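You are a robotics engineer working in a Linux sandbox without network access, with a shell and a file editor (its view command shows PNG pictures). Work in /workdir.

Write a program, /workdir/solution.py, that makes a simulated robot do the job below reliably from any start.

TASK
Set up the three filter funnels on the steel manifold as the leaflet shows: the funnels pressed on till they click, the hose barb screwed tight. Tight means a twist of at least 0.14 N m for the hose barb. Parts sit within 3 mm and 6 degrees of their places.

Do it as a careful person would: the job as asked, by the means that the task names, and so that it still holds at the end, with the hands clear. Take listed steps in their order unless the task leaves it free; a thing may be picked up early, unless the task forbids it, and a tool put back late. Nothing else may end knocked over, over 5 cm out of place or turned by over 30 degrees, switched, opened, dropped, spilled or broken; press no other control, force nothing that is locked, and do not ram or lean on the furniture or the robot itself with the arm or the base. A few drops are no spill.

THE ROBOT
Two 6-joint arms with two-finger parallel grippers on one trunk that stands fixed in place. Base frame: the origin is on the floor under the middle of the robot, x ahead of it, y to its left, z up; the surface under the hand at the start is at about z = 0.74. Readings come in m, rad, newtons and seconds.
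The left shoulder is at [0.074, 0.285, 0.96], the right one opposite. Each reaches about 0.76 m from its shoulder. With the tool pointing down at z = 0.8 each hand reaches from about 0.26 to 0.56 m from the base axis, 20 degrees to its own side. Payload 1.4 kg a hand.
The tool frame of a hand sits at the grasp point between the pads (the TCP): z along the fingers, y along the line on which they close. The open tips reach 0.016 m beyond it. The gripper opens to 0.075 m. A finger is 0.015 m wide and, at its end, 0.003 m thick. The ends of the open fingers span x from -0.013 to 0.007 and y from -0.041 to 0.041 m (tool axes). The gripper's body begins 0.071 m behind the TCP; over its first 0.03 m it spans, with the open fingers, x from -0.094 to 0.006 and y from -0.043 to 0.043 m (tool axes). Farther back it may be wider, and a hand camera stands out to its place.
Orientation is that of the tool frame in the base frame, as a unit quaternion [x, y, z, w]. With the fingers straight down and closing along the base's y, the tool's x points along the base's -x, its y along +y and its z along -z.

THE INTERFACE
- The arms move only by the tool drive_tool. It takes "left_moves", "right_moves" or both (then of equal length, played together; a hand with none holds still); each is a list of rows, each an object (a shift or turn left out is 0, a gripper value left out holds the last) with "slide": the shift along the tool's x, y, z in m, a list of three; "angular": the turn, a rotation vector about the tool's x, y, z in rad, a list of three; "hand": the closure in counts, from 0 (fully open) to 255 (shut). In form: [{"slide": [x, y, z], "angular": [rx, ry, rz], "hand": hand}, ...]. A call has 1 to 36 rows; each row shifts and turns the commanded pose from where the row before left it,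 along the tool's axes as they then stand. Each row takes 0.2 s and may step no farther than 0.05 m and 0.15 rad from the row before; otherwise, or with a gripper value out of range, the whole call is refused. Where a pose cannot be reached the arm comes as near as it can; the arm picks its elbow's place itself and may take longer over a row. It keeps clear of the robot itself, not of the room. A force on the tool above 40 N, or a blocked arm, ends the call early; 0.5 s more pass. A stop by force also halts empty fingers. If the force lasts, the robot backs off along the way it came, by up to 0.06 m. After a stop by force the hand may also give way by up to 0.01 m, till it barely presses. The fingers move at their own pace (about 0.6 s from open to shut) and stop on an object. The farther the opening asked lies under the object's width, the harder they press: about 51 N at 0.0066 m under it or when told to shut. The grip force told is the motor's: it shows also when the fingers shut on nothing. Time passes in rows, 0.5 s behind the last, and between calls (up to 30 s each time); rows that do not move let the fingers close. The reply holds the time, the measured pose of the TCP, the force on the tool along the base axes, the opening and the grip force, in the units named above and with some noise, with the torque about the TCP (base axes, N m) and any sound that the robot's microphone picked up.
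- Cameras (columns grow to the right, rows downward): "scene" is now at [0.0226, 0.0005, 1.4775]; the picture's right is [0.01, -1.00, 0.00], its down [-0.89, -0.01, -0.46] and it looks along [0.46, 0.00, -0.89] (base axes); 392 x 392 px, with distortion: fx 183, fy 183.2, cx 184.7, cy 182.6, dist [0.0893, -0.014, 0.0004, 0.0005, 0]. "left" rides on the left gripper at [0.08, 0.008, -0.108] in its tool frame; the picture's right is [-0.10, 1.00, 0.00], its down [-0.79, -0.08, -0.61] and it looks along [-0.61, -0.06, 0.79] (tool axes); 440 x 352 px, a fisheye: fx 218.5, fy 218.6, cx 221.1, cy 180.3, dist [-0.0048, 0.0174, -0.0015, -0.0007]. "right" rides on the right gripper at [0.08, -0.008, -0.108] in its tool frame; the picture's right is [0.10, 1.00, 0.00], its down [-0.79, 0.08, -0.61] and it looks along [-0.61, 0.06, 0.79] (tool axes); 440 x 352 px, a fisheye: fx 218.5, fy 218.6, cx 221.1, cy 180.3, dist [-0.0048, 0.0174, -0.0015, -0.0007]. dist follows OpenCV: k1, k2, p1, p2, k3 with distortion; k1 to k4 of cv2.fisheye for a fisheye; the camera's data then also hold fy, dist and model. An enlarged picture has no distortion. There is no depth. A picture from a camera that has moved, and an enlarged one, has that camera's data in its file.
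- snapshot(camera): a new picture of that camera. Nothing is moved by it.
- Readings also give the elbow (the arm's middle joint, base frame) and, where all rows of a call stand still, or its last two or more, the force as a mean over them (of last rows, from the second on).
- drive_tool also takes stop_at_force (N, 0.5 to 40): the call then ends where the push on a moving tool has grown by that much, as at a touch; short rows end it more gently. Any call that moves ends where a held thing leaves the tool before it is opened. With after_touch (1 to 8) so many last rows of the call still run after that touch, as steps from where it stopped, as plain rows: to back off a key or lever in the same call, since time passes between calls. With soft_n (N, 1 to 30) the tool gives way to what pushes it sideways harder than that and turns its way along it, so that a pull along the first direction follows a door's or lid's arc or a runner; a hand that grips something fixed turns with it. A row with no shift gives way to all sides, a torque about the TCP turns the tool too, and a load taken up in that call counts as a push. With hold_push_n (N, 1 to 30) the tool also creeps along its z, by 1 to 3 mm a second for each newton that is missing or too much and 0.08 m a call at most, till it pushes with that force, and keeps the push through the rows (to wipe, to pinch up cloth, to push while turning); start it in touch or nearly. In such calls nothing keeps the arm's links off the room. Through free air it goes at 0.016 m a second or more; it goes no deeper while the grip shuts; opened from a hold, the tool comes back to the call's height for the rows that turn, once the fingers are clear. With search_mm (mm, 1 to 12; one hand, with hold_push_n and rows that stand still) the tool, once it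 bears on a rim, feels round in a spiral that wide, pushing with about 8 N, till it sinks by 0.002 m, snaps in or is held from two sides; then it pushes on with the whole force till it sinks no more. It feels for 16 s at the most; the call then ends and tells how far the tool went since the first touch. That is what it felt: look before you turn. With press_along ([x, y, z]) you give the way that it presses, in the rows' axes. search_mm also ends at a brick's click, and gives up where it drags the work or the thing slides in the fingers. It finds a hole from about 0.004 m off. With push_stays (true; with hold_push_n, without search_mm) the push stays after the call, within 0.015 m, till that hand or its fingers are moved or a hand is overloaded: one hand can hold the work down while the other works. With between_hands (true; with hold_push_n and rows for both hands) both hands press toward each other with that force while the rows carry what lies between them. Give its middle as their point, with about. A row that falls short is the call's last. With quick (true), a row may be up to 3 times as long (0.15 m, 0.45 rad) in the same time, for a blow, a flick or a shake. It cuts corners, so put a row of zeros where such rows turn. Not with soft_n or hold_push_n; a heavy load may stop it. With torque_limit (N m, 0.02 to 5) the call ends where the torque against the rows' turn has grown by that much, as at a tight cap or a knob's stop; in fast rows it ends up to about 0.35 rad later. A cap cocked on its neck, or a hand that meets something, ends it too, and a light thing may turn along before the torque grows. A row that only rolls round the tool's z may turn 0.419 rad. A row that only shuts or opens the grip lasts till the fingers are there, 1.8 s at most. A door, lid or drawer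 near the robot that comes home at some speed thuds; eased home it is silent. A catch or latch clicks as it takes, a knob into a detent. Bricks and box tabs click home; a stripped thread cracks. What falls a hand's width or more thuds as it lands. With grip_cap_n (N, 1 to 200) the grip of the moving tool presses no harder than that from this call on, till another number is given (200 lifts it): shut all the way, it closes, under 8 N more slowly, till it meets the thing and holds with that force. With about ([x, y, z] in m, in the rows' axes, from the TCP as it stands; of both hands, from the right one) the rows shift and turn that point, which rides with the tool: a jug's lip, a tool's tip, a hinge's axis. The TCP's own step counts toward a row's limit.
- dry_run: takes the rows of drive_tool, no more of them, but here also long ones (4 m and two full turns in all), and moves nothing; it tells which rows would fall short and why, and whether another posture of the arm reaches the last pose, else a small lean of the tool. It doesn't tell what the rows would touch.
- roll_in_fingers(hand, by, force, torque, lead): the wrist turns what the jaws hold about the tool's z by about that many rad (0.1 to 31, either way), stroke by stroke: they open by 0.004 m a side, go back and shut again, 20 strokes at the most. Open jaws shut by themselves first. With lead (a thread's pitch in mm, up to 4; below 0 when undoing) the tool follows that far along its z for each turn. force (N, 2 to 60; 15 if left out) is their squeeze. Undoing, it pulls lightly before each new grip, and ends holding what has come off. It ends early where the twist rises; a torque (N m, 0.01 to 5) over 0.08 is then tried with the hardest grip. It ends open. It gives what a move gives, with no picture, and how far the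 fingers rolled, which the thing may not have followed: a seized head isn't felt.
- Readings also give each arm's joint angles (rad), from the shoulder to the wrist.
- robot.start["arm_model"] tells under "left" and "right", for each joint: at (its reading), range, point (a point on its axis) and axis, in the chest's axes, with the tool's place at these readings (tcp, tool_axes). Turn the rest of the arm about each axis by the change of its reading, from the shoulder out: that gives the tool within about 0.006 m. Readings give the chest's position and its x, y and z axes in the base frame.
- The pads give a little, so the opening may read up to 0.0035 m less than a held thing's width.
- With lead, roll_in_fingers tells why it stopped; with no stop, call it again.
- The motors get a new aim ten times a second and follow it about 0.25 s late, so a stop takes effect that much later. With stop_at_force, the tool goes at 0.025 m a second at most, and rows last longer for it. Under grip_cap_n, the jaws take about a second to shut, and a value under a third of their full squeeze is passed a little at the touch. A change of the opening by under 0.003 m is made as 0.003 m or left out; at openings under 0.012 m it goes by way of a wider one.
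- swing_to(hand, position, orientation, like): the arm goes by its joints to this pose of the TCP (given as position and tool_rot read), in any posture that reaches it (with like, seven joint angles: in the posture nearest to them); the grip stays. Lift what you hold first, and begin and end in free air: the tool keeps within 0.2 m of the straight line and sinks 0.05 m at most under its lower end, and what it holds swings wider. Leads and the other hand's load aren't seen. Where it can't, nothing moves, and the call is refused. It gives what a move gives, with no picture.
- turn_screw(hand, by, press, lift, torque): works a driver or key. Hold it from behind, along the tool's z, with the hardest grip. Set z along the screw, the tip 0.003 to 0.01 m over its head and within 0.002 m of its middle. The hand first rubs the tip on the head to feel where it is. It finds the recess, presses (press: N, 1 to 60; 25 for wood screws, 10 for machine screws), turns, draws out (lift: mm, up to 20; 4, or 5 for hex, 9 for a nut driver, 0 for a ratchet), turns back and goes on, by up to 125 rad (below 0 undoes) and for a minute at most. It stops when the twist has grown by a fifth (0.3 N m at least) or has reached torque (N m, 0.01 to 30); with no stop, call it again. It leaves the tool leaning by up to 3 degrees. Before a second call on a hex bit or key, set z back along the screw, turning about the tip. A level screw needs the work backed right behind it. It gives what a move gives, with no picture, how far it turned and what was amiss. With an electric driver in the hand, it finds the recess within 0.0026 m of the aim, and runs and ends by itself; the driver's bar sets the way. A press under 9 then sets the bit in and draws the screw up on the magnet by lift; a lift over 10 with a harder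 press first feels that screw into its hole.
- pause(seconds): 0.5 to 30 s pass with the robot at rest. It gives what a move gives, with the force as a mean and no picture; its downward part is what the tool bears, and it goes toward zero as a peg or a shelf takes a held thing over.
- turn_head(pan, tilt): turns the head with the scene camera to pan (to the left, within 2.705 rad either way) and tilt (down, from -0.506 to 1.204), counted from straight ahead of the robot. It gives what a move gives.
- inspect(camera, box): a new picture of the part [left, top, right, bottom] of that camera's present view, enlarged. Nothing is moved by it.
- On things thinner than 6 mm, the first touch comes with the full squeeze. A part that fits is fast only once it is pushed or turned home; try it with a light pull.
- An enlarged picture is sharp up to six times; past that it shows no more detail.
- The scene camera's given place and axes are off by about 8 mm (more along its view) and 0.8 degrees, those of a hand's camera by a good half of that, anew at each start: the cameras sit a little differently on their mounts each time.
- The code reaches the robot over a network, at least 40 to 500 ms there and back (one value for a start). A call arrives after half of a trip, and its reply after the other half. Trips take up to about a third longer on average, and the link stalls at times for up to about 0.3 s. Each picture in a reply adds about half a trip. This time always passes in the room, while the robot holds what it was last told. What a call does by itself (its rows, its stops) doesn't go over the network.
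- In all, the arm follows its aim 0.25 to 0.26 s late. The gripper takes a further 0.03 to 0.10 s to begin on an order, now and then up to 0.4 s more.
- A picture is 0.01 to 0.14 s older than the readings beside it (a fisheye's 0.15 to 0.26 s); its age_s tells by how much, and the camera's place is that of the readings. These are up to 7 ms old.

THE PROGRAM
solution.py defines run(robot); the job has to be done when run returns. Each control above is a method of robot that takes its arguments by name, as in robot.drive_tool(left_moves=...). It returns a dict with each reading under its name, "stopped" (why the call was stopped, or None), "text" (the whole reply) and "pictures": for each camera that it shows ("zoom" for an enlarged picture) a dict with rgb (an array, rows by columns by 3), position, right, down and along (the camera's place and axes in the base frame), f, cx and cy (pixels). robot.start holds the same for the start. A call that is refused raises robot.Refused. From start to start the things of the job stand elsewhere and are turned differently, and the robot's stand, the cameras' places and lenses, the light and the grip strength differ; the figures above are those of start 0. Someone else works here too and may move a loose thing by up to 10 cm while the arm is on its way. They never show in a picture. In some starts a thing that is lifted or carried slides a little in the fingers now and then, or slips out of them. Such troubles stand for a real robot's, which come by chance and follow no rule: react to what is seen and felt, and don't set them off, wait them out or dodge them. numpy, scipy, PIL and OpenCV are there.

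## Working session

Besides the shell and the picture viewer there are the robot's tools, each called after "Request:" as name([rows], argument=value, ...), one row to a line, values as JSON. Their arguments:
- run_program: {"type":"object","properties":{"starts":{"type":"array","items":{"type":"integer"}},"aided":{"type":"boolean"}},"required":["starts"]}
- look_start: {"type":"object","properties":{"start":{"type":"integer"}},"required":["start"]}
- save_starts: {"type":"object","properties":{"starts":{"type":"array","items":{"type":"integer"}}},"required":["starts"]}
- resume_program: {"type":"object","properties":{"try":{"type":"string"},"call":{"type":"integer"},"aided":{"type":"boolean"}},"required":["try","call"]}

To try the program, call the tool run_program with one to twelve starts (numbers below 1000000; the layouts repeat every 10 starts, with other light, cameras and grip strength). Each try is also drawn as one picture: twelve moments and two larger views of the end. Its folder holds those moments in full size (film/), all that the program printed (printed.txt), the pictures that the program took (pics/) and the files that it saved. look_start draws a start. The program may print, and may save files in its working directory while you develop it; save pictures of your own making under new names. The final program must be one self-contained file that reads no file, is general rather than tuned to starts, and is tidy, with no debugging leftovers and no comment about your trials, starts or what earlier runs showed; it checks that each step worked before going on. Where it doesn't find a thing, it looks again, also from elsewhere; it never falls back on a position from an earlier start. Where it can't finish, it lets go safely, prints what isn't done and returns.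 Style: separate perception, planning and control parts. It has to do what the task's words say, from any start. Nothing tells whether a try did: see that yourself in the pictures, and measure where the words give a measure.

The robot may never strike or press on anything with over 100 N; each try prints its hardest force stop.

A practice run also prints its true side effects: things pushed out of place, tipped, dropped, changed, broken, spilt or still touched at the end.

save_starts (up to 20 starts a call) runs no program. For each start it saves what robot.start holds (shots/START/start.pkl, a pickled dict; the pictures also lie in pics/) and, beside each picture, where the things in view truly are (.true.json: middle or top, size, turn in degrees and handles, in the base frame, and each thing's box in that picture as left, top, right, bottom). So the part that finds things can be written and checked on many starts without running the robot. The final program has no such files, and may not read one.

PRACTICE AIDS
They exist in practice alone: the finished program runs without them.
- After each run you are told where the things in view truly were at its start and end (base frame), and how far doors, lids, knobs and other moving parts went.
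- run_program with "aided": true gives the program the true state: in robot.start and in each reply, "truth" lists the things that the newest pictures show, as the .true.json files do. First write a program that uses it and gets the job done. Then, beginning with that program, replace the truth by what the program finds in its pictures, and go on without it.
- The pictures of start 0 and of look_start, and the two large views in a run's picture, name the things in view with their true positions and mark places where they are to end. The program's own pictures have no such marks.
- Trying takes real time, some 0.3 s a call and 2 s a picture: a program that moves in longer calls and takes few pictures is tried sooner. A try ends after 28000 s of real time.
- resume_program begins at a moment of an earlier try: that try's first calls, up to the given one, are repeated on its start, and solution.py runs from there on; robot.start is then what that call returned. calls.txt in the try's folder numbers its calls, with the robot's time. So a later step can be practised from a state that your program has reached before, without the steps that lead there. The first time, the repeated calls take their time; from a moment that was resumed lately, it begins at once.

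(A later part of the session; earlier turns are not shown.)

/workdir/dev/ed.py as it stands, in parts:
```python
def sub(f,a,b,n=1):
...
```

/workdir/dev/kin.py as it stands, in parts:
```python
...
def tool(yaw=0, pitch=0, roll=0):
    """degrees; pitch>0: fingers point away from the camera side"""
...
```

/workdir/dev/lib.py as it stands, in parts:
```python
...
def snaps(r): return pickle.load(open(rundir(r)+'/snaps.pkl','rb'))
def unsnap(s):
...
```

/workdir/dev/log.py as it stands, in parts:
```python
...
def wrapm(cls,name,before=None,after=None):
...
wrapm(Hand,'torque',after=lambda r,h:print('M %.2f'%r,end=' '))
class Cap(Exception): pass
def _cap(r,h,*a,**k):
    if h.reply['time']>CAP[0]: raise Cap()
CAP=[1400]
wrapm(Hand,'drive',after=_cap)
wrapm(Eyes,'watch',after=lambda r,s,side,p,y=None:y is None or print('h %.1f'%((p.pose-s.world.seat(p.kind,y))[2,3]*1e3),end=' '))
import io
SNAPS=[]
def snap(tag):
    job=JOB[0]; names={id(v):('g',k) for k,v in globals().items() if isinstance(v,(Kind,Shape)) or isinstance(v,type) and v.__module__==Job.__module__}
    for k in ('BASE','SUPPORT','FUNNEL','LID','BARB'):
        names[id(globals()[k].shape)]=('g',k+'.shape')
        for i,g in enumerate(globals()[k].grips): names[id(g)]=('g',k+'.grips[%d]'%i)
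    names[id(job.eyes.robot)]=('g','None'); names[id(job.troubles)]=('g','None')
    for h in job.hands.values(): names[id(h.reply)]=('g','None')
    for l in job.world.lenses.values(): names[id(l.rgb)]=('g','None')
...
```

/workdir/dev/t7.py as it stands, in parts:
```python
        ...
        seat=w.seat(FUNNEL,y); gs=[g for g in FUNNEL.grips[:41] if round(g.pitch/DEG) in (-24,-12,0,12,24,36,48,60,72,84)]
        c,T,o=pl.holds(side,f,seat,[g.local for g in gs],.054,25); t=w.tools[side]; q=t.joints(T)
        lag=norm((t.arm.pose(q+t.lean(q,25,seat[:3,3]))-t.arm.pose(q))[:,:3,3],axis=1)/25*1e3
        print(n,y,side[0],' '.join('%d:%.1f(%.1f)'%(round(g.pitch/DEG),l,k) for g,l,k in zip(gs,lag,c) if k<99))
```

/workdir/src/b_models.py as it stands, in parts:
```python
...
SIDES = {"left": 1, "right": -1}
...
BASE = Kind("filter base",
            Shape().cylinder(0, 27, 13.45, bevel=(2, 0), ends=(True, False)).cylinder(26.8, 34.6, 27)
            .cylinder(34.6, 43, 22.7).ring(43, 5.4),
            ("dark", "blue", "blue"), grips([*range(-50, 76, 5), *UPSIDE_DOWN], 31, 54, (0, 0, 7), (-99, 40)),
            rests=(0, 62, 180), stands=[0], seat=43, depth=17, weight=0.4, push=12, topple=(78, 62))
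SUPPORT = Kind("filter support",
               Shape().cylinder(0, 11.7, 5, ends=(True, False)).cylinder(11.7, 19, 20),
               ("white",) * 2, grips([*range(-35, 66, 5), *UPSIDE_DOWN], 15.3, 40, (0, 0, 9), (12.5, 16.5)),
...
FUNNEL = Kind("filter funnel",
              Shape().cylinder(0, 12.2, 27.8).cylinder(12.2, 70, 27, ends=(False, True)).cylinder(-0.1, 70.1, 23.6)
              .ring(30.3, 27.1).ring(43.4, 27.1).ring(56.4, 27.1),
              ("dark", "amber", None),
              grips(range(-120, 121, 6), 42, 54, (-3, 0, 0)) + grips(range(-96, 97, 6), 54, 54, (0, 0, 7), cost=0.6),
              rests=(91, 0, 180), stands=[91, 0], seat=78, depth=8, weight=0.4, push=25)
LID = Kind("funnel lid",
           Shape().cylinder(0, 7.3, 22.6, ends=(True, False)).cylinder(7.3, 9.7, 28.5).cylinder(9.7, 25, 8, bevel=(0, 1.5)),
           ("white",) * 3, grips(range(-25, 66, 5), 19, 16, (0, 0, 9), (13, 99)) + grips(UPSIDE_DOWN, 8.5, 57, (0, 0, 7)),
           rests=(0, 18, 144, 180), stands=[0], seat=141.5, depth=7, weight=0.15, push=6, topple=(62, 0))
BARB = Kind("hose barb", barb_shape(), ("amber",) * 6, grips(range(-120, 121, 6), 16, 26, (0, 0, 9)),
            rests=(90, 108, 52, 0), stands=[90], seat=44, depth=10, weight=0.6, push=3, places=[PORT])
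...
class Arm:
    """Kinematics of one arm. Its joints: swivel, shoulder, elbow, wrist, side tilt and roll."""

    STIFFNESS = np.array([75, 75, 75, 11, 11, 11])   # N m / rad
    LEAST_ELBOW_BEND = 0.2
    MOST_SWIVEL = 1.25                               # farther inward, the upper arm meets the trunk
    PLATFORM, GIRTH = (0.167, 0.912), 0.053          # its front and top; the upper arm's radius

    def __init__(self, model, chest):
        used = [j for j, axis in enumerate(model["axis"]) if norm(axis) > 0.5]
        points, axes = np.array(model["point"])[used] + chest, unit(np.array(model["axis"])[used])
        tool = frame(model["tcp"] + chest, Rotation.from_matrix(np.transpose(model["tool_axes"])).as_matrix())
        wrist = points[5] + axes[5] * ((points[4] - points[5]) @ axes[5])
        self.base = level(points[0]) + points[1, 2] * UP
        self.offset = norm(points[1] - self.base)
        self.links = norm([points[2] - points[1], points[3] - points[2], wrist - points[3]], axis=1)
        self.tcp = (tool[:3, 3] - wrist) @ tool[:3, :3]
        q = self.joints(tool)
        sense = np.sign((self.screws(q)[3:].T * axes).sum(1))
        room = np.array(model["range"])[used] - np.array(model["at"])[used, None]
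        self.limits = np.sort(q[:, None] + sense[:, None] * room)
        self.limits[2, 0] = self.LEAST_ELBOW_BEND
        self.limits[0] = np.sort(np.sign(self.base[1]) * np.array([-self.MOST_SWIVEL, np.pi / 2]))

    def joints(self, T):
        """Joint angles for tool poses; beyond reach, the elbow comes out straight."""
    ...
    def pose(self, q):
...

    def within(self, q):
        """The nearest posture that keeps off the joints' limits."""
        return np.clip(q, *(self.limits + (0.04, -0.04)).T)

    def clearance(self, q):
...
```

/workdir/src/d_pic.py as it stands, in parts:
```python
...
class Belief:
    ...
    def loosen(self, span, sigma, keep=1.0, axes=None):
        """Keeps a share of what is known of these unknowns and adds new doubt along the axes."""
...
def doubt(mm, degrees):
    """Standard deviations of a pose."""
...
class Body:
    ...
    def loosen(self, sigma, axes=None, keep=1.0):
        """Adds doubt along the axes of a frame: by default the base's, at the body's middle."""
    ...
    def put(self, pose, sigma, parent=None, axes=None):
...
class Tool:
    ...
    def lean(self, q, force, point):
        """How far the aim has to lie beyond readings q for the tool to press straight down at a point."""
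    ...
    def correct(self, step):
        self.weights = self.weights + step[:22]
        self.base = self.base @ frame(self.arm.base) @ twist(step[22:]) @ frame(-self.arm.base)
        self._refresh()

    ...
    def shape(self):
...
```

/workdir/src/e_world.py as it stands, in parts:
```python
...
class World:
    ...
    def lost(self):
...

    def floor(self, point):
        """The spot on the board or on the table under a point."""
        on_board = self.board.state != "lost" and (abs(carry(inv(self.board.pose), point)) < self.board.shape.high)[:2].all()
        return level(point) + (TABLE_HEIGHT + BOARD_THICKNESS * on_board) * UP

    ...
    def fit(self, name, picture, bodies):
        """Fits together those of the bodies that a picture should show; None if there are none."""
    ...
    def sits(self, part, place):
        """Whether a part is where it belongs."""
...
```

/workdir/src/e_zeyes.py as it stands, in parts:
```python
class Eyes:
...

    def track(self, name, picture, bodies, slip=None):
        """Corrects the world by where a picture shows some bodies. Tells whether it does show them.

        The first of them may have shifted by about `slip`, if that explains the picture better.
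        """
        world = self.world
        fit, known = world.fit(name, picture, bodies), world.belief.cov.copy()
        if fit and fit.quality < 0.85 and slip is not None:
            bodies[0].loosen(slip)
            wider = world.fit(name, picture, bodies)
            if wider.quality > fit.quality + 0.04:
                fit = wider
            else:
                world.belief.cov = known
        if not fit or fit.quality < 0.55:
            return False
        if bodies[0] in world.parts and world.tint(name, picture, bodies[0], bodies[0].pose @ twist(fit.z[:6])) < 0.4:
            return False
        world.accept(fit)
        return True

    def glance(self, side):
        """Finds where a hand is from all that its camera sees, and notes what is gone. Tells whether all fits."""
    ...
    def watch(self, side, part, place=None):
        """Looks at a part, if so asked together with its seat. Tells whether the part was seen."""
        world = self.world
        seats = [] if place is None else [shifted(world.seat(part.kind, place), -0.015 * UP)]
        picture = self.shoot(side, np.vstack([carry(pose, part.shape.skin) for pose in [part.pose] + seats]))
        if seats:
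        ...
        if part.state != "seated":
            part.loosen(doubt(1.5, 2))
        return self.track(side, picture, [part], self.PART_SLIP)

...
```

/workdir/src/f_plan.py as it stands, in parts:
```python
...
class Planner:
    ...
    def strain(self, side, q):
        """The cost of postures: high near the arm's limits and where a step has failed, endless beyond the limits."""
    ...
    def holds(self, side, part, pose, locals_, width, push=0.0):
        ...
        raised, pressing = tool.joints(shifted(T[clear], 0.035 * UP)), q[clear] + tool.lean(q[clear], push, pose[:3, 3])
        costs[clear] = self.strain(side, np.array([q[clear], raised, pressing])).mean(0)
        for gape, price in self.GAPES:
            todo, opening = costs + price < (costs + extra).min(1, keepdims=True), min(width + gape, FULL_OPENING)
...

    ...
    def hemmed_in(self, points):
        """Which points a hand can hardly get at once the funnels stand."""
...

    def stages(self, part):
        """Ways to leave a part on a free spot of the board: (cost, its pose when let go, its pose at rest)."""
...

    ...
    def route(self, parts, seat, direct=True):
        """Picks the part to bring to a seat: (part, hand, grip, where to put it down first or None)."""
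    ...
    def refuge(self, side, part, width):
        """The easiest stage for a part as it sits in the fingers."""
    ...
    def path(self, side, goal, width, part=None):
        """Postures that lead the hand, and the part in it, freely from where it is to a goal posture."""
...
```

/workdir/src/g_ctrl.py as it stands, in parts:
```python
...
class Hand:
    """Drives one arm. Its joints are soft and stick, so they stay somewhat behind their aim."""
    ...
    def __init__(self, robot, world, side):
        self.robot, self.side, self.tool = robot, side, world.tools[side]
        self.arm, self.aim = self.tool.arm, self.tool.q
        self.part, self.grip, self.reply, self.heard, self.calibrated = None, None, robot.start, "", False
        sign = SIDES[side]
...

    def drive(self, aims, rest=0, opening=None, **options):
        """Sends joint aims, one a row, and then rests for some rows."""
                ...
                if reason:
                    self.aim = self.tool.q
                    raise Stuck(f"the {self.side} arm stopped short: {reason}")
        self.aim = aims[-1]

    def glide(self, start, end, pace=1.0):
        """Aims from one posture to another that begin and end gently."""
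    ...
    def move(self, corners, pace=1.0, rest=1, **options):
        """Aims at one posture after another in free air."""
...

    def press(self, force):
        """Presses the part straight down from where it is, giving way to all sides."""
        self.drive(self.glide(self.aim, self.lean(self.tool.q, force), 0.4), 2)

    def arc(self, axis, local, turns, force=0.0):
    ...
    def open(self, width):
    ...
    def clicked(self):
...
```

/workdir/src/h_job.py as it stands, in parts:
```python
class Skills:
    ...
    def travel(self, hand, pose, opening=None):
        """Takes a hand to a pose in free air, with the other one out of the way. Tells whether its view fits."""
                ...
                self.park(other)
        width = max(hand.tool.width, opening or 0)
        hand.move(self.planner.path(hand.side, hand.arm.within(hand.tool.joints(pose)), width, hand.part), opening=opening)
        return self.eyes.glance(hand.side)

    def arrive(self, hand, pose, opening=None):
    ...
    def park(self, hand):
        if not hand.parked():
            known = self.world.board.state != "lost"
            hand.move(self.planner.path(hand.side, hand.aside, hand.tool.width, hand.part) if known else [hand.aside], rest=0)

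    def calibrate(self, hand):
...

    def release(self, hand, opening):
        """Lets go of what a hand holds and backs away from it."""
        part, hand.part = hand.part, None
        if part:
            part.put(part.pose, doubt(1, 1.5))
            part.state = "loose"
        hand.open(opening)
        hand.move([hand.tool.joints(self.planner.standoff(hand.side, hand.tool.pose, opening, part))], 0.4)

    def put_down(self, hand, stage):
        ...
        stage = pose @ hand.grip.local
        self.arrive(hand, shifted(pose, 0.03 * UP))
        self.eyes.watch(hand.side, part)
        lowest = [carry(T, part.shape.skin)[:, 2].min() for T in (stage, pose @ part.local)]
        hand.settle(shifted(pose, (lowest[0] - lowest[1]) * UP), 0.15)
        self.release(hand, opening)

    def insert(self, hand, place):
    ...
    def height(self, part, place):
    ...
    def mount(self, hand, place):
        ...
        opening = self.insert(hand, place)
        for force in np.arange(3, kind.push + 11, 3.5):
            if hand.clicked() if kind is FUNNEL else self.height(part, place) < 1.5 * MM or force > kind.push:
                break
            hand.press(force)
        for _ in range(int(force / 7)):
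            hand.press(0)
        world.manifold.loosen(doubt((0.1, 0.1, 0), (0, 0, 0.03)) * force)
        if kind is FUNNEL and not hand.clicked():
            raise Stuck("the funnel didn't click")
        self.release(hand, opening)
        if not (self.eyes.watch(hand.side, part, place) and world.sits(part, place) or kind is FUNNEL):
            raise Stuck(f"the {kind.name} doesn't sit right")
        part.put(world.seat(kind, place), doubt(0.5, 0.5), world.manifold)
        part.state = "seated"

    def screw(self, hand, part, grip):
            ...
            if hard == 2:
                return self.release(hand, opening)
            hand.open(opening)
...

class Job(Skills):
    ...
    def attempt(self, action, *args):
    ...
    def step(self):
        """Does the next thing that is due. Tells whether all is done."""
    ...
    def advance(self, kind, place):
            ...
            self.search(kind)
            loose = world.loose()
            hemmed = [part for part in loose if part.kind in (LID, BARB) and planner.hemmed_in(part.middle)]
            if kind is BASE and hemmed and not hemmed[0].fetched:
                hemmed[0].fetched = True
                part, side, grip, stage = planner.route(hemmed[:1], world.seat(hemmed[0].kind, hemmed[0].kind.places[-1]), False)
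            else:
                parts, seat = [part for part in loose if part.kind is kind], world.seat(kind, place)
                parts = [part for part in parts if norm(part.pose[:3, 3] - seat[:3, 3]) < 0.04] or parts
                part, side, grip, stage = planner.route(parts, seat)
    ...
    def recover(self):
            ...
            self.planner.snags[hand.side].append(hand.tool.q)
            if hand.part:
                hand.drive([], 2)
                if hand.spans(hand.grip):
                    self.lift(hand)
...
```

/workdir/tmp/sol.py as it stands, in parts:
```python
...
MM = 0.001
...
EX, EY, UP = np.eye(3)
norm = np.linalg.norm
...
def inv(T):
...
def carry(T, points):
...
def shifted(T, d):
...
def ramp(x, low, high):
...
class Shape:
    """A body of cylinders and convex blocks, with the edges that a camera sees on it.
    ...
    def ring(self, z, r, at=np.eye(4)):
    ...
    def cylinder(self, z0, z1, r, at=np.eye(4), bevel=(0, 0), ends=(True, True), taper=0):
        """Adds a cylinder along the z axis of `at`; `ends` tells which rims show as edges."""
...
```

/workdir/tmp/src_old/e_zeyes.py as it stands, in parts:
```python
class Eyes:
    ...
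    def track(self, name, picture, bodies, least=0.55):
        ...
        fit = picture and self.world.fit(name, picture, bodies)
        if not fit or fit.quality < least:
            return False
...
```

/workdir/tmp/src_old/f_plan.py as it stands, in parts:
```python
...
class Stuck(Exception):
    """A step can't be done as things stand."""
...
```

```bash
cd /workdir && cat > dev/t8.py <<'E'
exec(open('/workdir/dev/lib.py').read())
np.set_printoptions(precision=3)
for r in ('022_start7','022_start3'):
  S=snaps(r)
  for k in (0,1,2,8,11,12,13,14,15,16,17,19,21,len(S)-1):
    j=unsnap(S[k]); h=j.hands['right']
    print(k,S[k][0],h.tool.q,h.aim-h.tool.q,h.tool.weights[6:12])
for n in range(20):
    st=pickle.load(open(f'shots/{n}/start.pkl','rb')); print(n,[(st['arm_model'][s]['at'][4],st[s+'_joint angles'][4],st[s+'_moment'][1],st[s+'_tool_rot'][3]) for s in SIDES])
E
OMP_NUM_THREADS=1 python3 dev/t8.py
```

```text
0 step [ 0.209  0.149  1.231  1.699 -0.005  0.209] [0. 0. 0. 0. 0. 0.] [0. 0. 0. 0. 0. 0.]
1 step [-1.204  0.195  1.41   1.537  0.003 -0.002] [ 0.001 -0.004  0.003 -0.    -0.003  0.002] [-0.016  0.022 -0.045  0.137 -0.017 -0.019]
2 step [0.537 0.926 0.747 0.567 0.129 0.119] [ 0.002 -0.002 -0.021  0.021  0.006  0.003] [-0.01   0.028 -0.048  0.139 -0.017 -0.006]
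8 step [-1.203  0.194  1.415  1.533 -0.    -0.007] [-0.001 -0.002 -0.001  0.004  0.     0.008] [-0.011  0.039 -0.064  0.146 -0.02  -0.007]
11 step [ 0.49   0.863  0.776  0.636 -0.049 -0.005] [-0.003 -0.013  0.008 -0.005 -0.004 -0.004] [-0.01   0.035 -0.059  0.143 -0.021 -0.005]
12 recover [ 0.594  0.992  1.261 -0.684 -0.199 -0.019] [0. 0. 0. 0. 0. 0.] [-0.011  0.034 -0.059  0.145 -0.021 -0.006]
13 step [ 0.593  0.966  1.187 -0.494 -0.201 -0.017] [ 0.002 -0.053  0.051 -0.08   0.006 -0.   ] [-0.011  0.034 -0.059  0.145 -0.021 -0.006]
14 recover [ 0.783  1.     1.167 -0.496  0.609  0.186] [0. 0. 0. 0. 0. 0.] [-0.011  0.035 -0.059  0.145 -0.022 -0.006]
15 step [ 0.782  1.     1.062 -0.317  0.604  0.189] [ 0.001 -0.058  0.051 -0.077  0.014 -0.01 ] [-0.011  0.035 -0.059  0.145 -0.022 -0.006]
16 step [ 0.056  1.081  0.56   1.551 -0.186  0.763] [-0.019 -0.098  0.182 -0.134 -0.022 -0.001] [-0.011  0.036 -0.059  0.147 -0.022 -0.006]
17 recover [ 0.041  1.204  0.596  1.415 -0.29   0.711] [-0.014 -0.067  0.134 -0.106 -0.012  0.   ] [-0.011  0.038 -0.061  0.149 -0.022 -0.006]
19 recover [ 0.048  1.294  0.195  1.637 -0.281  0.707] [0. 0. 0. 0. 0. 0.] [-0.011  0.038 -0.061  0.149 -0.022 -0.006]
21 recover [ 0.044  1.229  0.343  1.634 -0.277  0.706] [0. 0. 0. 0. 0. 0.] [-0.011  0.038 -0.061  0.149 -0.022 -0.006]
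33 recover [-0.601  0.806  0.704  1.654 -0.315  0.589] [0. 0. 0. 0. 0. 0.] [-0.01   0.038 -0.061  0.148 -0.022 -0.006]
0 step [ 0.173  0.083  1.484  1.57  -0.005  0.175] [0. 0. 0. 0. 0. 0.] [0. 0. 0. 0. 0. 0.]
1 recover [0.836 0.941 0.939 0.513 0.008 0.072] [0. 0. 0. 0. 0. 0.] [-0.002 -0.     0.01   0.037  0.017 -0.028]
2 step [0.832 0.843 0.958 0.601 0.004 0.07 ] [ 0.001  0.032 -0.142  0.1    0.002  0.   ] [-0.002 -0.     0.01   0.037  0.017 -0.028]
8 step [ 0.655  0.879  0.746  1.087 -0.306 -0.572] [-0.    -0.011 -0.012  0.017  0.001 -0.001] [-0.001  0.007  0.012  0.037  0.018 -0.024]
11 step [ 0.549  0.879  0.586  1.489 -0.11  -0.465] [-0.001 -0.001  0.006 -0.004  0.001 -0.   ] [-0.001  0.008  0.011  0.039  0.018 -0.024]
12 step [-1.206  0.195  1.425  1.524 -0.003 -0.015] [ 0.002 -0.003 -0.011  0.012  0.003  0.015] [-0.001  0.008  0.011  0.039  0.018 -0.024]
13 recover [ 0.795  0.854  1.7   -0.986 -0.162  0.019] [0. 0. 0. 0. 0. 0.] [-0.     0.008  0.011  0.039  0.018 -0.024]
14 step [ 0.789  0.789  1.67  -0.815 -0.17   0.022] [ 0.004 -0.041  0.03  -0.056  0.007 -0.002] [-0.     0.008  0.011  0.039  0.018 -0.024]
15 recover [ 0.789  0.822  1.691 -0.887 -0.2    0.013] [0. 0. 0. 0. 0. 0.] [-0.     0.008  0.01   0.04   0.018 -0.024]
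16 step [ 0.788  0.755  1.651 -0.72  -0.2    0.014] [ 0.001 -0.036  0.033 -0.054  0.001 -0.001] [-0.     0.008  0.01   0.04   0.018 -0.024]
17 step [0.228 0.922 0.897 1.527 0.134 0.258] [-0.011 -0.066  0.095 -0.085 -0.02  -0.008] [-0.     0.008  0.012  0.039  0.018 -0.024]
19 step [ 0.081  1.077  0.35   1.7   -0.194  0.014] [0. 0. 0. 0. 0. 0.] [-0.001  0.009  0.011  0.039  0.018 -0.024]
21 step [ 0.079  1.069  0.328  1.697 -0.192  0.018] [-0.     0.065 -0.088  0.039 -0.    -0.004] [-0.001  0.009  0.011  0.039  0.018 -0.024]
32 recover [1.069 1.168 0.522 0.956 1.101 1.09 ] [0. 0. 0. 0. 0. 0.] [-0.001  0.014  0.008  0.039  0.019 -0.023]
0 [(1.41145, 1.412, 0.01, 0.002), (1.3727, 1.374, 0.03, -0.001)]
1 [(1.43536, 1.435, -0.01, 0.003), (1.34582, 1.346, -0.02, -0.008)]
2 [(1.33308, 1.333, 0.04, -0.004), (1.41651, 1.417, 0.03, 0.001)]
3 [(1.37724, 1.377, -0.01, 0.002), (1.33012, 1.33, 0.0, 0.002)]
4 [(1.3282, 1.328, 0.02, 0.0), (1.52402, 1.524, -0.01, -0.001)]
5 [(1.32331, 1.323, -0.02, 0.002), (1.34582, 1.346, 0.04, -0.002)]
6 [(1.33238, 1.332, 0.0, -0.004), (1.32977, 1.33, -0.01, 0.0)]
7 [(1.31947, 1.319, -0.02, -0.002), (1.45822, 1.457, -0.01, 0.03)]
8 [(1.47829, 1.478, 0.0, 0.004), (1.33343, 1.333, 0.0, 0.002)]
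9 [(1.41791, 1.417, 0.03, 0.002), (1.33169, 1.332, -0.04, 0.001)]
10 [(1.36467, 1.365, 0.01, -0.001), (1.36014, 1.36, -0.01, -0.001)]
11 [(1.46136, 1.461, 0.02, -0.001), (1.35054, 1.351, -0.03, -0.008)]
12 [(1.33553, 1.335, 0.03, -0.004), (1.43344, 1.433, 0.03, 0.001)]
13 [(1.36624, 1.367, 0.02, -0.001), (1.33134, 1.332, 0.02, 0.003)]
14 [(1.32383, 1.325, 0.0, 0.002), (1.48807, 1.489, 0.0, -0.002)]
15 [(1.38893, 1.389, 0.0, 0.0), (1.35595, 1.356, 0.0, -0.002)]
16 [(1.37584, 1.375, -0.03, 0.003), (1.3357, 1.335, -0.01, 0.0)]
17 [(1.3179, 1.318, -0.01, -0.001), (1.32104, 1.321, -0.02, 0.001)]
18 [(1.4762, 1.477, 0.01, 0.011), (1.51774, 1.518, 0.01, 0.002)]
19 [(1.42, 1.421, 0.04, 0.002), (1.32889, 1.328, -0.01, 0.001)]
```

```bash
cd /workdir && ls runs/*/p1.pkl; python3 - <<'E'
import pickle,glob
out,_=pickle.load(open(glob.glob('runs/*/p1.pkl')[-1],'rb'))
seen=set()
for s,P,t in out:
    k=t[:25]
    if k not in seen and len(seen)<4: seen.add(k); print(repr(t[:700]))
print(pickle.load(open('shots/7/start.pkl','rb')).keys())
E
```

```text
runs/019_start4/p1.pkl
"left hand would fall short: row 22, 23, 24, 25, 26, 27, 28, 29, 30 (row 22: the arm would meet the robot's body; short by 0.007 m and 0.0 rad; no clear posture reaches the last pose from here)"
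'every row is in reach'
"right hand would fall short: row 23, 24, 25, 26, 27, 28 (row 23: the arm would meet the robot's body; short by 0.004 m and 0.0 rad; no clear posture reaches the last pose from here)"
dict_keys(['stopped', 'text', 'time', 'left_position', 'left_tool_rot', 'left_ft_force', 'left_moment', 'left_width', 'left_gripper_force', 'left_joint angles', 'left_elbow', 'right_position', 'right_tool_rot', 'right_ft_force', 'right_moment', 'right_width', 'right_gripper_force', 'right_joint angles', 'right_elbow', 'chest position', 'chest axes', 'head pan, tilt', 'pictures', 'arm_model'])
```

```bash
cd /workdir && grep -n -B14 "doesn't show" runs/022_start7/printed.txt | cut -c1-260 | head -30; cat dev/v1.py
```

```text
95-    settle off [-0.0 -0.8 16.4] tilt [-0.1  0.2] err [-0.1 -0.7 -0.6] F [ 0.6 -0.5  0.9] w38.5 [ 1  1 -6  2 -3  1] 
96-   pic 42 right | all q0.77 s10 | all q0.77 s1 | port q0.73 s0 t0.77 | port q0.73 s0 t0.77 h 15.7 
97-    settle off [ 1.7 -0.5  9.3] tilt [-0.4 -0.2] err [ 1.5 -0.6  1.8] F [0.8 0.0 0.6] w38.5 [1 1 0 2 2 2] 
98-    settle off [ 1.1 -0.2  0.4] tilt [-0.2 -0.1] err [ 1.0 -0.3  0.4] F [0.5 0.4 0.0] w38.5 [ 0 -2  2  0 -1 -2] 
99-   pic 43 right | all q0.81 s6 | all q0.81 s2 | port q0.96 s0 t0.98 [-1.0  0.7 -0.4] [-0.0  0.0] h 0.1 
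100-    SITS True [-0.4  0.2  0.1] [-0.2 -0.0]  <snap 4> 
101-PICK filter support left pitch 40 [506.9  94.5 758.1] t 190.5 
102-   pic 44 left | all q0.77 s3 | all q0.65 s0 | all q0.67 s0 | all q0.77 s1 
103-   pic 45 left 
104-      confirm 45 filter support True q0.98 s0 t0.96 [507.8  93.2 758.3] tilt 0 
105-    settle  err [ 0.2 -0.4 -0.2] F [-0.1  0.2 -0.9] w56.9 [ 0  0 -4  9 -1 -5] 
106-    shut  30 F [-0.2  0.3  0.2] w38.7 [-1 -1  1 -3 -3 -4] 
107-INSERT 0.1 
108-   pic 46 left | all q0.88 s3 | all q0.87 s0 | all q0.89 s0 
109:   pic 47 left | all q0.87 s9 | port q0.54 s0 t0.94 [-0.2  0.1  1.1] [-0.0  1.0] | port q0.55 s0 t0.94 [-0.3  0.1  1.2] [-0.2  0.9] h 41.9 Trying again: the filter support doesn't show in the fingers.
110- <snap 5>  <snap 6> 
111-INSERT 0.1 
112-   pic 48 left | all q0.91 s1 | all q0.89 s0 | all q0.91 s0 
113-   pic 49 left | all q0.82 s6 | all q0.83 s2 | port q0.56 s1 t0.94 [-1.3  0.1  1.3] [0.5 1.2] | port q0.54 s0 t0.94 [-2.8 -0.1  1.7] [0.3 1.6] h 43.5 
114-    settle off [-0.5  0.5 15.7] tilt [0.1 0.0] err [-0.4  0.5 -1.3] F [ 0.3  0.1 -1.2] w38.7 [-1  1 -9  6 -2 -3] 
115:   pic 50 left | all q0.72 s8 | all q0.74 s3 | port q0.52 s0 t0.92 | port q0.56 s0 t0.93 [ 1.9  0.0 -0.2] [-0.4 -1.4] h 14.7 Trying again: the filter support doesn't show in the fingers.
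exec(open('/workdir/dev/lib.py').read())
# v1.py run cols scale idx...   (negative scale: no overlay)
P=pickle.load(open(glob.glob('/workdir/runs/%s*'%sys.argv[1])[0]+'/log.pkl','rb'))
SH={k.name:k.shape for k in STEPS}; SH.update(manifold=manifold_shape(),board=board_shape())
sc=float(sys.argv[3]); ims=[]
for i in sys.argv[4:]:
    d=P[int(i)]; p=Picture(dict(d,rgb=d["rgb"] if d["rgb"].ndim==3 else cv2.imdecode(d["rgb"],1),position=[0,0,0],right=EX,down=EY,along=UP))
    fing=[(sh,T@frame(e*w/2*EY)) for T,w in d['tools'].values() for e,sh in FINGERS.items()]
    S=[Sighting(p,d['cam'],SH[n],T,[(SH[m],U) for m,_,U in d['things'] if U is not T and m!='board']+fing,7) for n,_,T in d['things']] if sc>0 else []
    im=draw(p,S,scale=abs(sc)); cv2.putText(im,'%s %s'%(i,d['tag']),(3,14),0,.5,(0,160,0),1); ims.append(im)
mont(ims,'/workdir/tmp/a.png',int(sys.argv[2]))
```

```bash
cd /workdir && OMP_NUM_THREADS=1 python3 dev/v1.py 022_start7 3 -1.2 47 50 42 && cp tmp/a.png tmp/b.png && OMP_NUM_THREADS=1 python3 dev/v1.py 022_start7 3 1.2 47 50 42 && python3 -c "
import cv2,numpy as np
cv2.imwrite('/workdir/tmp/a.png',np.vstack([cv2.imread('/workdir/tmp/b.png'),cv2.imread('/workdir/tmp/a.png')]))"
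```

```text
(no output)
```

View /workdir/tmp/a.png

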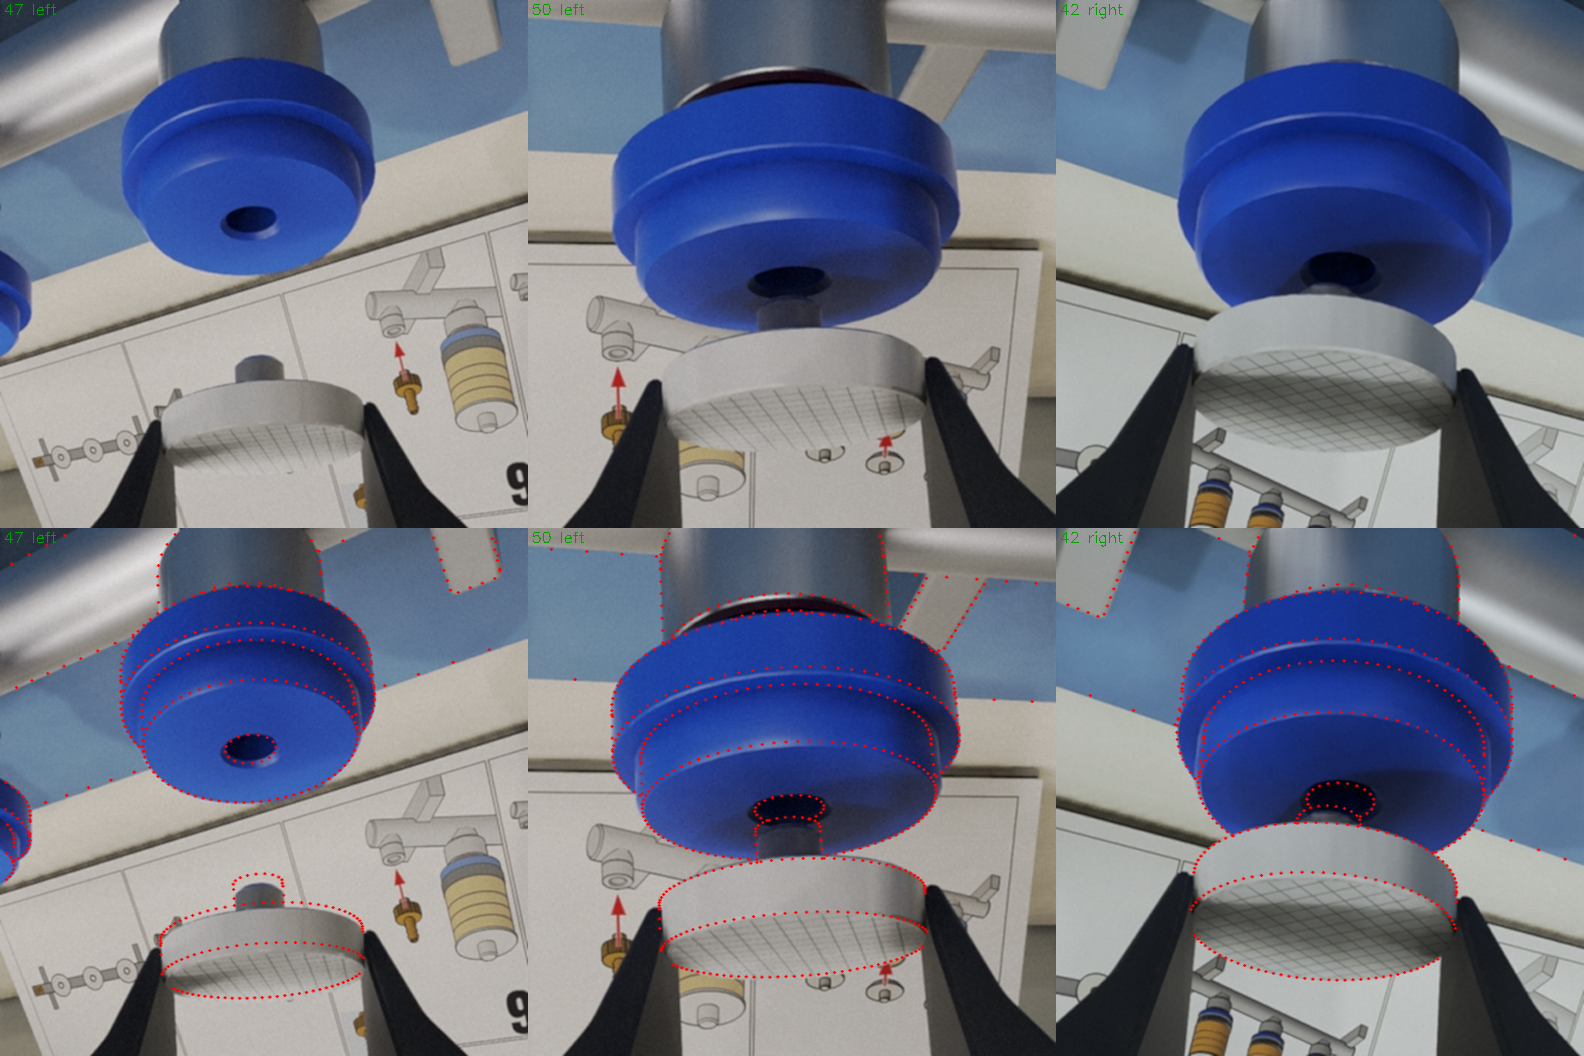

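```bash
cd /workdir && cat > tmp/e.py <<'E'
exec(open('dev/ed.py').read())
B='src/b_models.py'
sub(B,'.cylinder(34.6, 43, 22.7).ring(43, 5.4)','.cylinder(34.6, 43, 22.7).ring(43, 6.3)')
sub(B,'Shape().cylinder(0, 11.7, 5, ends=(True, False))','Shape().cylinder(0, 11.7, 5, bevel=(1, 0), ends=(True, False))')
sub(B,'weight=0.4, push=25)','weight=0.4, push=28)')
sub(B,'''        self.limits = np.sort(q[:, None] + sense[:, None] * room)
        self.limits[2, 0] = self.LEAST_ELBOW_BEND
        self.limits[0] = np.sort(np.sign(self.base[1]) * np.array([-self.MOST_SWIVEL, np.pi / 2]))
''','''        self.stops = np.sort(q[:, None] + sense[:, None] * room)
        self.set_limits(np.zeros(6))

    def set_limits(self, offsets):
        """The stops bound the readings, and also the true angles, which are off from these by the offsets."""
        self.limits = self.stops - np.column_stack([np.minimum(offsets, 0), np.maximum(offsets, 0)])
        self.limits[2, 0] = self.LEAST_ELBOW_BEND
        self.limits[0] = np.sort(np.sign(self.base[1]) * np.array([-self.MOST_SWIVEL, np.pi / 2]))
''')
sub(B,'''    def within(self, q):
        """The nearest posture that keeps off the joints' limits."""
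        return np.clip(q, *(self.limits + (0.04, -0.04)).T)
''','''    def within(self, q, margin=0.04):
        """The nearest posture that keeps off the joints' limits."""
        return np.clip(q, *(self.limits + (margin, -margin)).T)

    def lag(self, q, aim):
        return norm((self.pose(aim) - self.pose(q))[..., :3, 3], axis=-1)
''')
sub(B,'''    LEAST_ELBOW_BEND = 0.2
''','''    MOST_LAG, MOST_LASTING_LAG = 0.29, 0.17          # farther behind its aim, the tool counts as blocked
    LEAST_ELBOW_BEND = 0.2
''')
sub('src/d_pic.py','''        self.weights = self.weights + step[:22]
''','''        self.weights = self.weights + step[:22]
        self.arm.set_limits(self.weights[6:12])
''')
Z='src/e_zeyes.py'
sub(Z,'def track(self, name, picture, bodies, slip=None):','def track(self, name, picture, bodies, slip=None, least=0.55):')
sub(Z,'if not fit or fit.quality < 0.55:','if not fit or fit.quality < least:')
sub(Z,'''        return self.track(side, picture, [part], self.PART_SLIP)''','''        # In front of the leaflet, half of a white part's outline may not show.
        return self.track(side, picture, [part], self.PART_SLIP, 0.43 if "white" in part.kind.paint else 0.55)''')
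P='src/f_plan.py'
sub(P,'''        costs[clear] = self.strain(side, np.array([q[clear], raised, pressing])).mean(0)
''','''        lag = tool.arm.lag(q[clear], pressing) / Arm.MOST_LAG
        costs[clear] = (self.strain(side, np.array([q[clear], raised, pressing])).mean(0)
                        + np.where(lag < 1, 3 * ramp(lag, 0.6, 1) ** 2, np.inf))
''')
sub(P,'''    def stages(self, part):''','''    def early_fetch(self):
        """A part to fetch before the work begins: one that may roll off the table, or one that would get hemmed in."""
        board, loose = self.world.board, [part for part in self.world.loose() if not part.fetched]
        rolling = [part for part in loose if part.kind is FUNNEL and abs(part.pose[2, 2]) < 0.5
                   and carry(inv(board.pose), part.middle)[0] < board.shape.low[0] + 0.012]
        hemmed = [part for part in loose if part.kind in (LID, BARB) and self.hemmed_in(part.middle)]
        return next(iter(rolling + hemmed), None)

    def stages(self, part):''')
G='src/g_ctrl.py'
sub(G,'''        self.arm, self.aim = self.tool.arm, self.tool.q
''','''        self.arm, self.aim, self.adrift = self.tool.arm, self.tool.q, False
''')
sub(G,'''                    self.aim = self.tool.q
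''','''                    self.aim, self.adrift = self.tool.q, True
''')
sub(G,'''    def press(self, force):
        """Presses the part straight down from where it is, giving way to all sides."""
        self.drive(self.glide(self.aim, self.lean(self.tool.q, force), 0.4), 2)
''','''    def realign(self):
        """Learns the aim anew in free air, after a stop has shifted it."""
        aim = self.arm.within(self.tool.joints(shifted(self.tool.pose, 0.03 * UP)), 0.2)
        self.drive(self.glide(self.aim, aim) + list(aim + self.SHAKE), 2)
        self.aim, self.adrift = self.lean(self.tool.q), False

    def press(self, force):
        """Presses the part straight down from where it is, giving way to all sides. A hard press is a short one."""
        q = self.tool.q
        stiffness = 25 / self.arm.lag(q, self.lean(q, 25))
        peak, lasting = (self.lean(q, min(force, lag * stiffness)) for lag in (Arm.MOST_LAG, Arm.MOST_LASTING_LAG))
        self.drive(self.glide(self.aim, peak, 0.5) + [peak] * 2 + self.glide(peak, lasting))
''')
J='src/h_job.py'
sub(J,'''        width = max(hand.tool.width, opening or 0)
        hand.move(self.planner.path(hand.side, hand.arm.within(hand.tool.joints(pose)), width, hand.part), opening=opening)
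        return self.eyes.glance(hand.side)
''','''        hand.move(self.way_to(hand, hand.tool.joints(pose), opening), opening=opening)
        return self.eyes.glance(hand.side)

    def way_to(self, hand, posture, opening=None):
        if hand.adrift:
            hand.realign()
        if self.world.board.state == "lost":
            return [posture]
        return self.planner.path(hand.side, hand.arm.within(posture), max(hand.tool.width, opening or 0), hand.part)
''')
sub(J,'''            known = self.world.board.state != "lost"
            hand.move(self.planner.path(hand.side, hand.aside, hand.tool.width, hand.part) if known else [hand.aside], rest=0)
''','''            hand.move(self.way_to(hand, hand.aside), rest=0)
''')
sub(J,'''        self.arrive(hand, shifted(pose, 0.03 * UP))
''','''        self.travel(hand, shifted(pose, 0.03 * UP))
''')
sub(J,'''        for force in np.arange(3, kind.push + 11, 3.5):
            if hand.clicked() if kind is FUNNEL else self.height(part, place) < 1.5 * MM or force > kind.push:
                break
            hand.press(force)
        for _ in range(int(force / 7)):
            hand.press(0)
        world.manifold.loosen(doubt((0.1, 0.1, 0), (0, 0, 0.03)) * force)
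        if kind is FUNNEL and not hand.clicked():
            raise Stuck("the funnel didn't click")
        self.release(hand, opening)
        if not (self.eyes.watch(hand.side, part, place) and world.sits(part, place) or kind is FUNNEL):
            raise Stuck(f"the {kind.name} doesn't sit right")
        part.put(world.seat(kind, place), doubt(0.5, 0.5), world.manifold)
        part.state = "seated"
''','''        try:
            self.press_home(hand, place)
        finally:
            if kind is FUNNEL and hand.clicked():
                hand.part = None
                world.set_seated(part, place)
        if kind is FUNNEL and hand.part:
            raise Stuck("the funnel didn't click")
        self.release(hand, opening, part)
        if kind is not FUNNEL:
            if not (self.eyes.watch(hand.side, part, place) and world.sits(part, place)):
                raise Stuck(f"the {kind.name} doesn't sit right")
            world.set_seated(part, place)

    def press_home(self, hand, place):
        """Presses the held part ever harder until it is down or, if it is a funnel, has clicked; then eases off."""
        part, kind = hand.part, hand.part.kind
        for force in np.arange(3, kind.push + 8, 3.5):
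            if hand.clicked() if kind is FUNNEL else self.height(part, place) < 1.5 * MM or force > kind.push:
                break
            hand.press(force)
        for _ in range(int(force / 7)):
            hand.press(0)
        self.world.manifold.loosen(doubt((0.1, 0.1, 0), (0, 0, 0.03)) * force)
''')
sub(J,'''    def release(self, hand, opening):
        """Lets go of what a hand holds and backs away from it."""
        part, hand.part = hand.part, None
        if part:
            part.put(part.pose, doubt(1, 1.5))
            part.state = "loose"
''','''    def release(self, hand, opening, part=None):
        """Lets go of the part between the fingers and backs away from it."""
        if hand.part:
            part.put(part.pose, doubt(1, 1.5))
            part.state, hand.part = "loose", None
''')
sub(J,'''0.15)
        self.release(hand, opening)''','''0.15)
        self.release(hand, opening, part)''')
sub(J,'return self.release(hand, opening)','return self.release(hand, opening, part)')
sub(J,'''            loose = world.loose()
            hemmed = [part for part in loose if part.kind in (LID, BARB) and planner.hemmed_in(part.middle)]
            if kind is BASE and hemmed and not hemmed[0].fetched:
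                hemmed[0].fetched = True
                part, side, grip, stage = planner.route(hemmed[:1], world.seat(hemmed[0].kind, hemmed[0].kind.places[-1]), False)
            else:
                parts, seat = [part for part in loose if part.kind is kind], world.seat(kind, place)
''','''            early = planner.early_fetch() if kind is BASE else None
            if early:
                early.fetched = True
                part, side, grip, stage = planner.route([early], world.seat(early.kind, np.median(early.kind.places)), False)
            else:
                parts, seat = [part for part in world.loose() if part.kind is kind], world.seat(kind, place)
''')
sub(J,'''            if hand.part:
                self.attempt(self.put_down, hand, self.planner.refuge(hand.side, hand.part, hand.grip.width))
''','''            for _ in range(3):
                if hand.part:
                    self.attempt(self.put_down, hand, self.planner.refuge(hand.side, hand.part, hand.grip.width))
''')
sub('src/e_world.py','''    def floor(self, point):''','''    def set_seated(self, part, place):
        part.put(self.seat(part.kind, place), doubt(0.5, 0.5), self.manifold)
        part.state = "seated"

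    def floor(self, point):''')
L='dev/log.py'
sub(L,'''class Cap(Exception): pass''','''class Cap(Exception): pass
_drive=Hand.drive
def _drive2(h,aims,*a,**k):
    a0=h.aim
    try: return _drive(h,aims,*a,**k)
    except Stuck:
        print('\\n  STOP',np.round(1e3*np.vstack([a0,*aims,h.tool.q])[[0,1,-2,-1]]).astype(int).tolist(),len(aims),a,k,h.reply[h.side+'_ft_force'],h.reply.get('heard','')); raise
Hand.drive=_drive2
MISS=[]
def _miss(s,kind):
    if any(p.kind is kind for p in s.world.lost()): MISS.append(1)
    else: MISS.clear()
    if len(MISS)>2 and s.fumbles>1: raise Cap()
wrapm(Job,'search',before=_miss)''')
sub(L,'CAP=[1400]','CAP=[1700]')
E
python3 tmp/e.py && python3 build.py log && OMP_NUM_THREADS=1 timeout 550 python3 dev/t4.py 7 3 5
```

```text
7 t95 | r base l40 r45 r45 | upport r40 l40 r45 | funnel r78 r78 r-54 | el lid r40 l50 l45 | e barb l-48>90>r60 
3 t77 | r base r40 r25 r15 | upport l20 r15 l20 | funnel r66 r78 r-102>91>r54 | el lid l35 l25 l15 | e barb l-60>90>r60 
5 t153 | r base l25 r45 r35 | upport r35 l35 l30 | funnel r60>0>l30 r84 r120>91>r60 | el lid l45 l40 STUCK | e barb l-96>90>l120>90>r60 
```

```bash
cd /workdir && sed -i 's/,.054,25)/,.054,28)/; s/%d:%.1f(%.1f)/%d:%.1f(%.1f,%.1f)/; s/l,k) for g,l,k in zip(gs,lag,c)/l,k,qq[4]) for g,l,k,qq in zip(gs,lag,c,q)/' dev/t7.py && OMP_NUM_THREADS=1 python3 dev/t7.py 7
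```

```text
7 -0.1 l 
7 -0.1 r 36:7.4(0.4,0.2) 48:7.4(0.5,0.7) 60:7.5(0.6,0.9) 72:7.7(0.7,-1.1) 84:7.8(0.9,-1.1)
7 0.0 l 48:9.2(1.7,0.4) 60:9.1(1.7,-0.8) 72:8.9(1.6,-1.0) 84:8.7(2.7,-1.1)
7 0.0 r 48:8.7(1.3,-0.5) 60:8.5(1.3,0.8) 72:8.3(1.3,1.1) 84:8.6(2.6,1.1)
7 0.1 l 36:7.7(0.5,0.1) 48:7.6(0.6,0.7) 60:7.8(0.7,0.9) 72:7.8(0.8,-1.1) 84:8.2(1.1,1.0)
7 0.1 r 72:10.3(3.3,0.8) 84:9.7(3.9,1.1)
```

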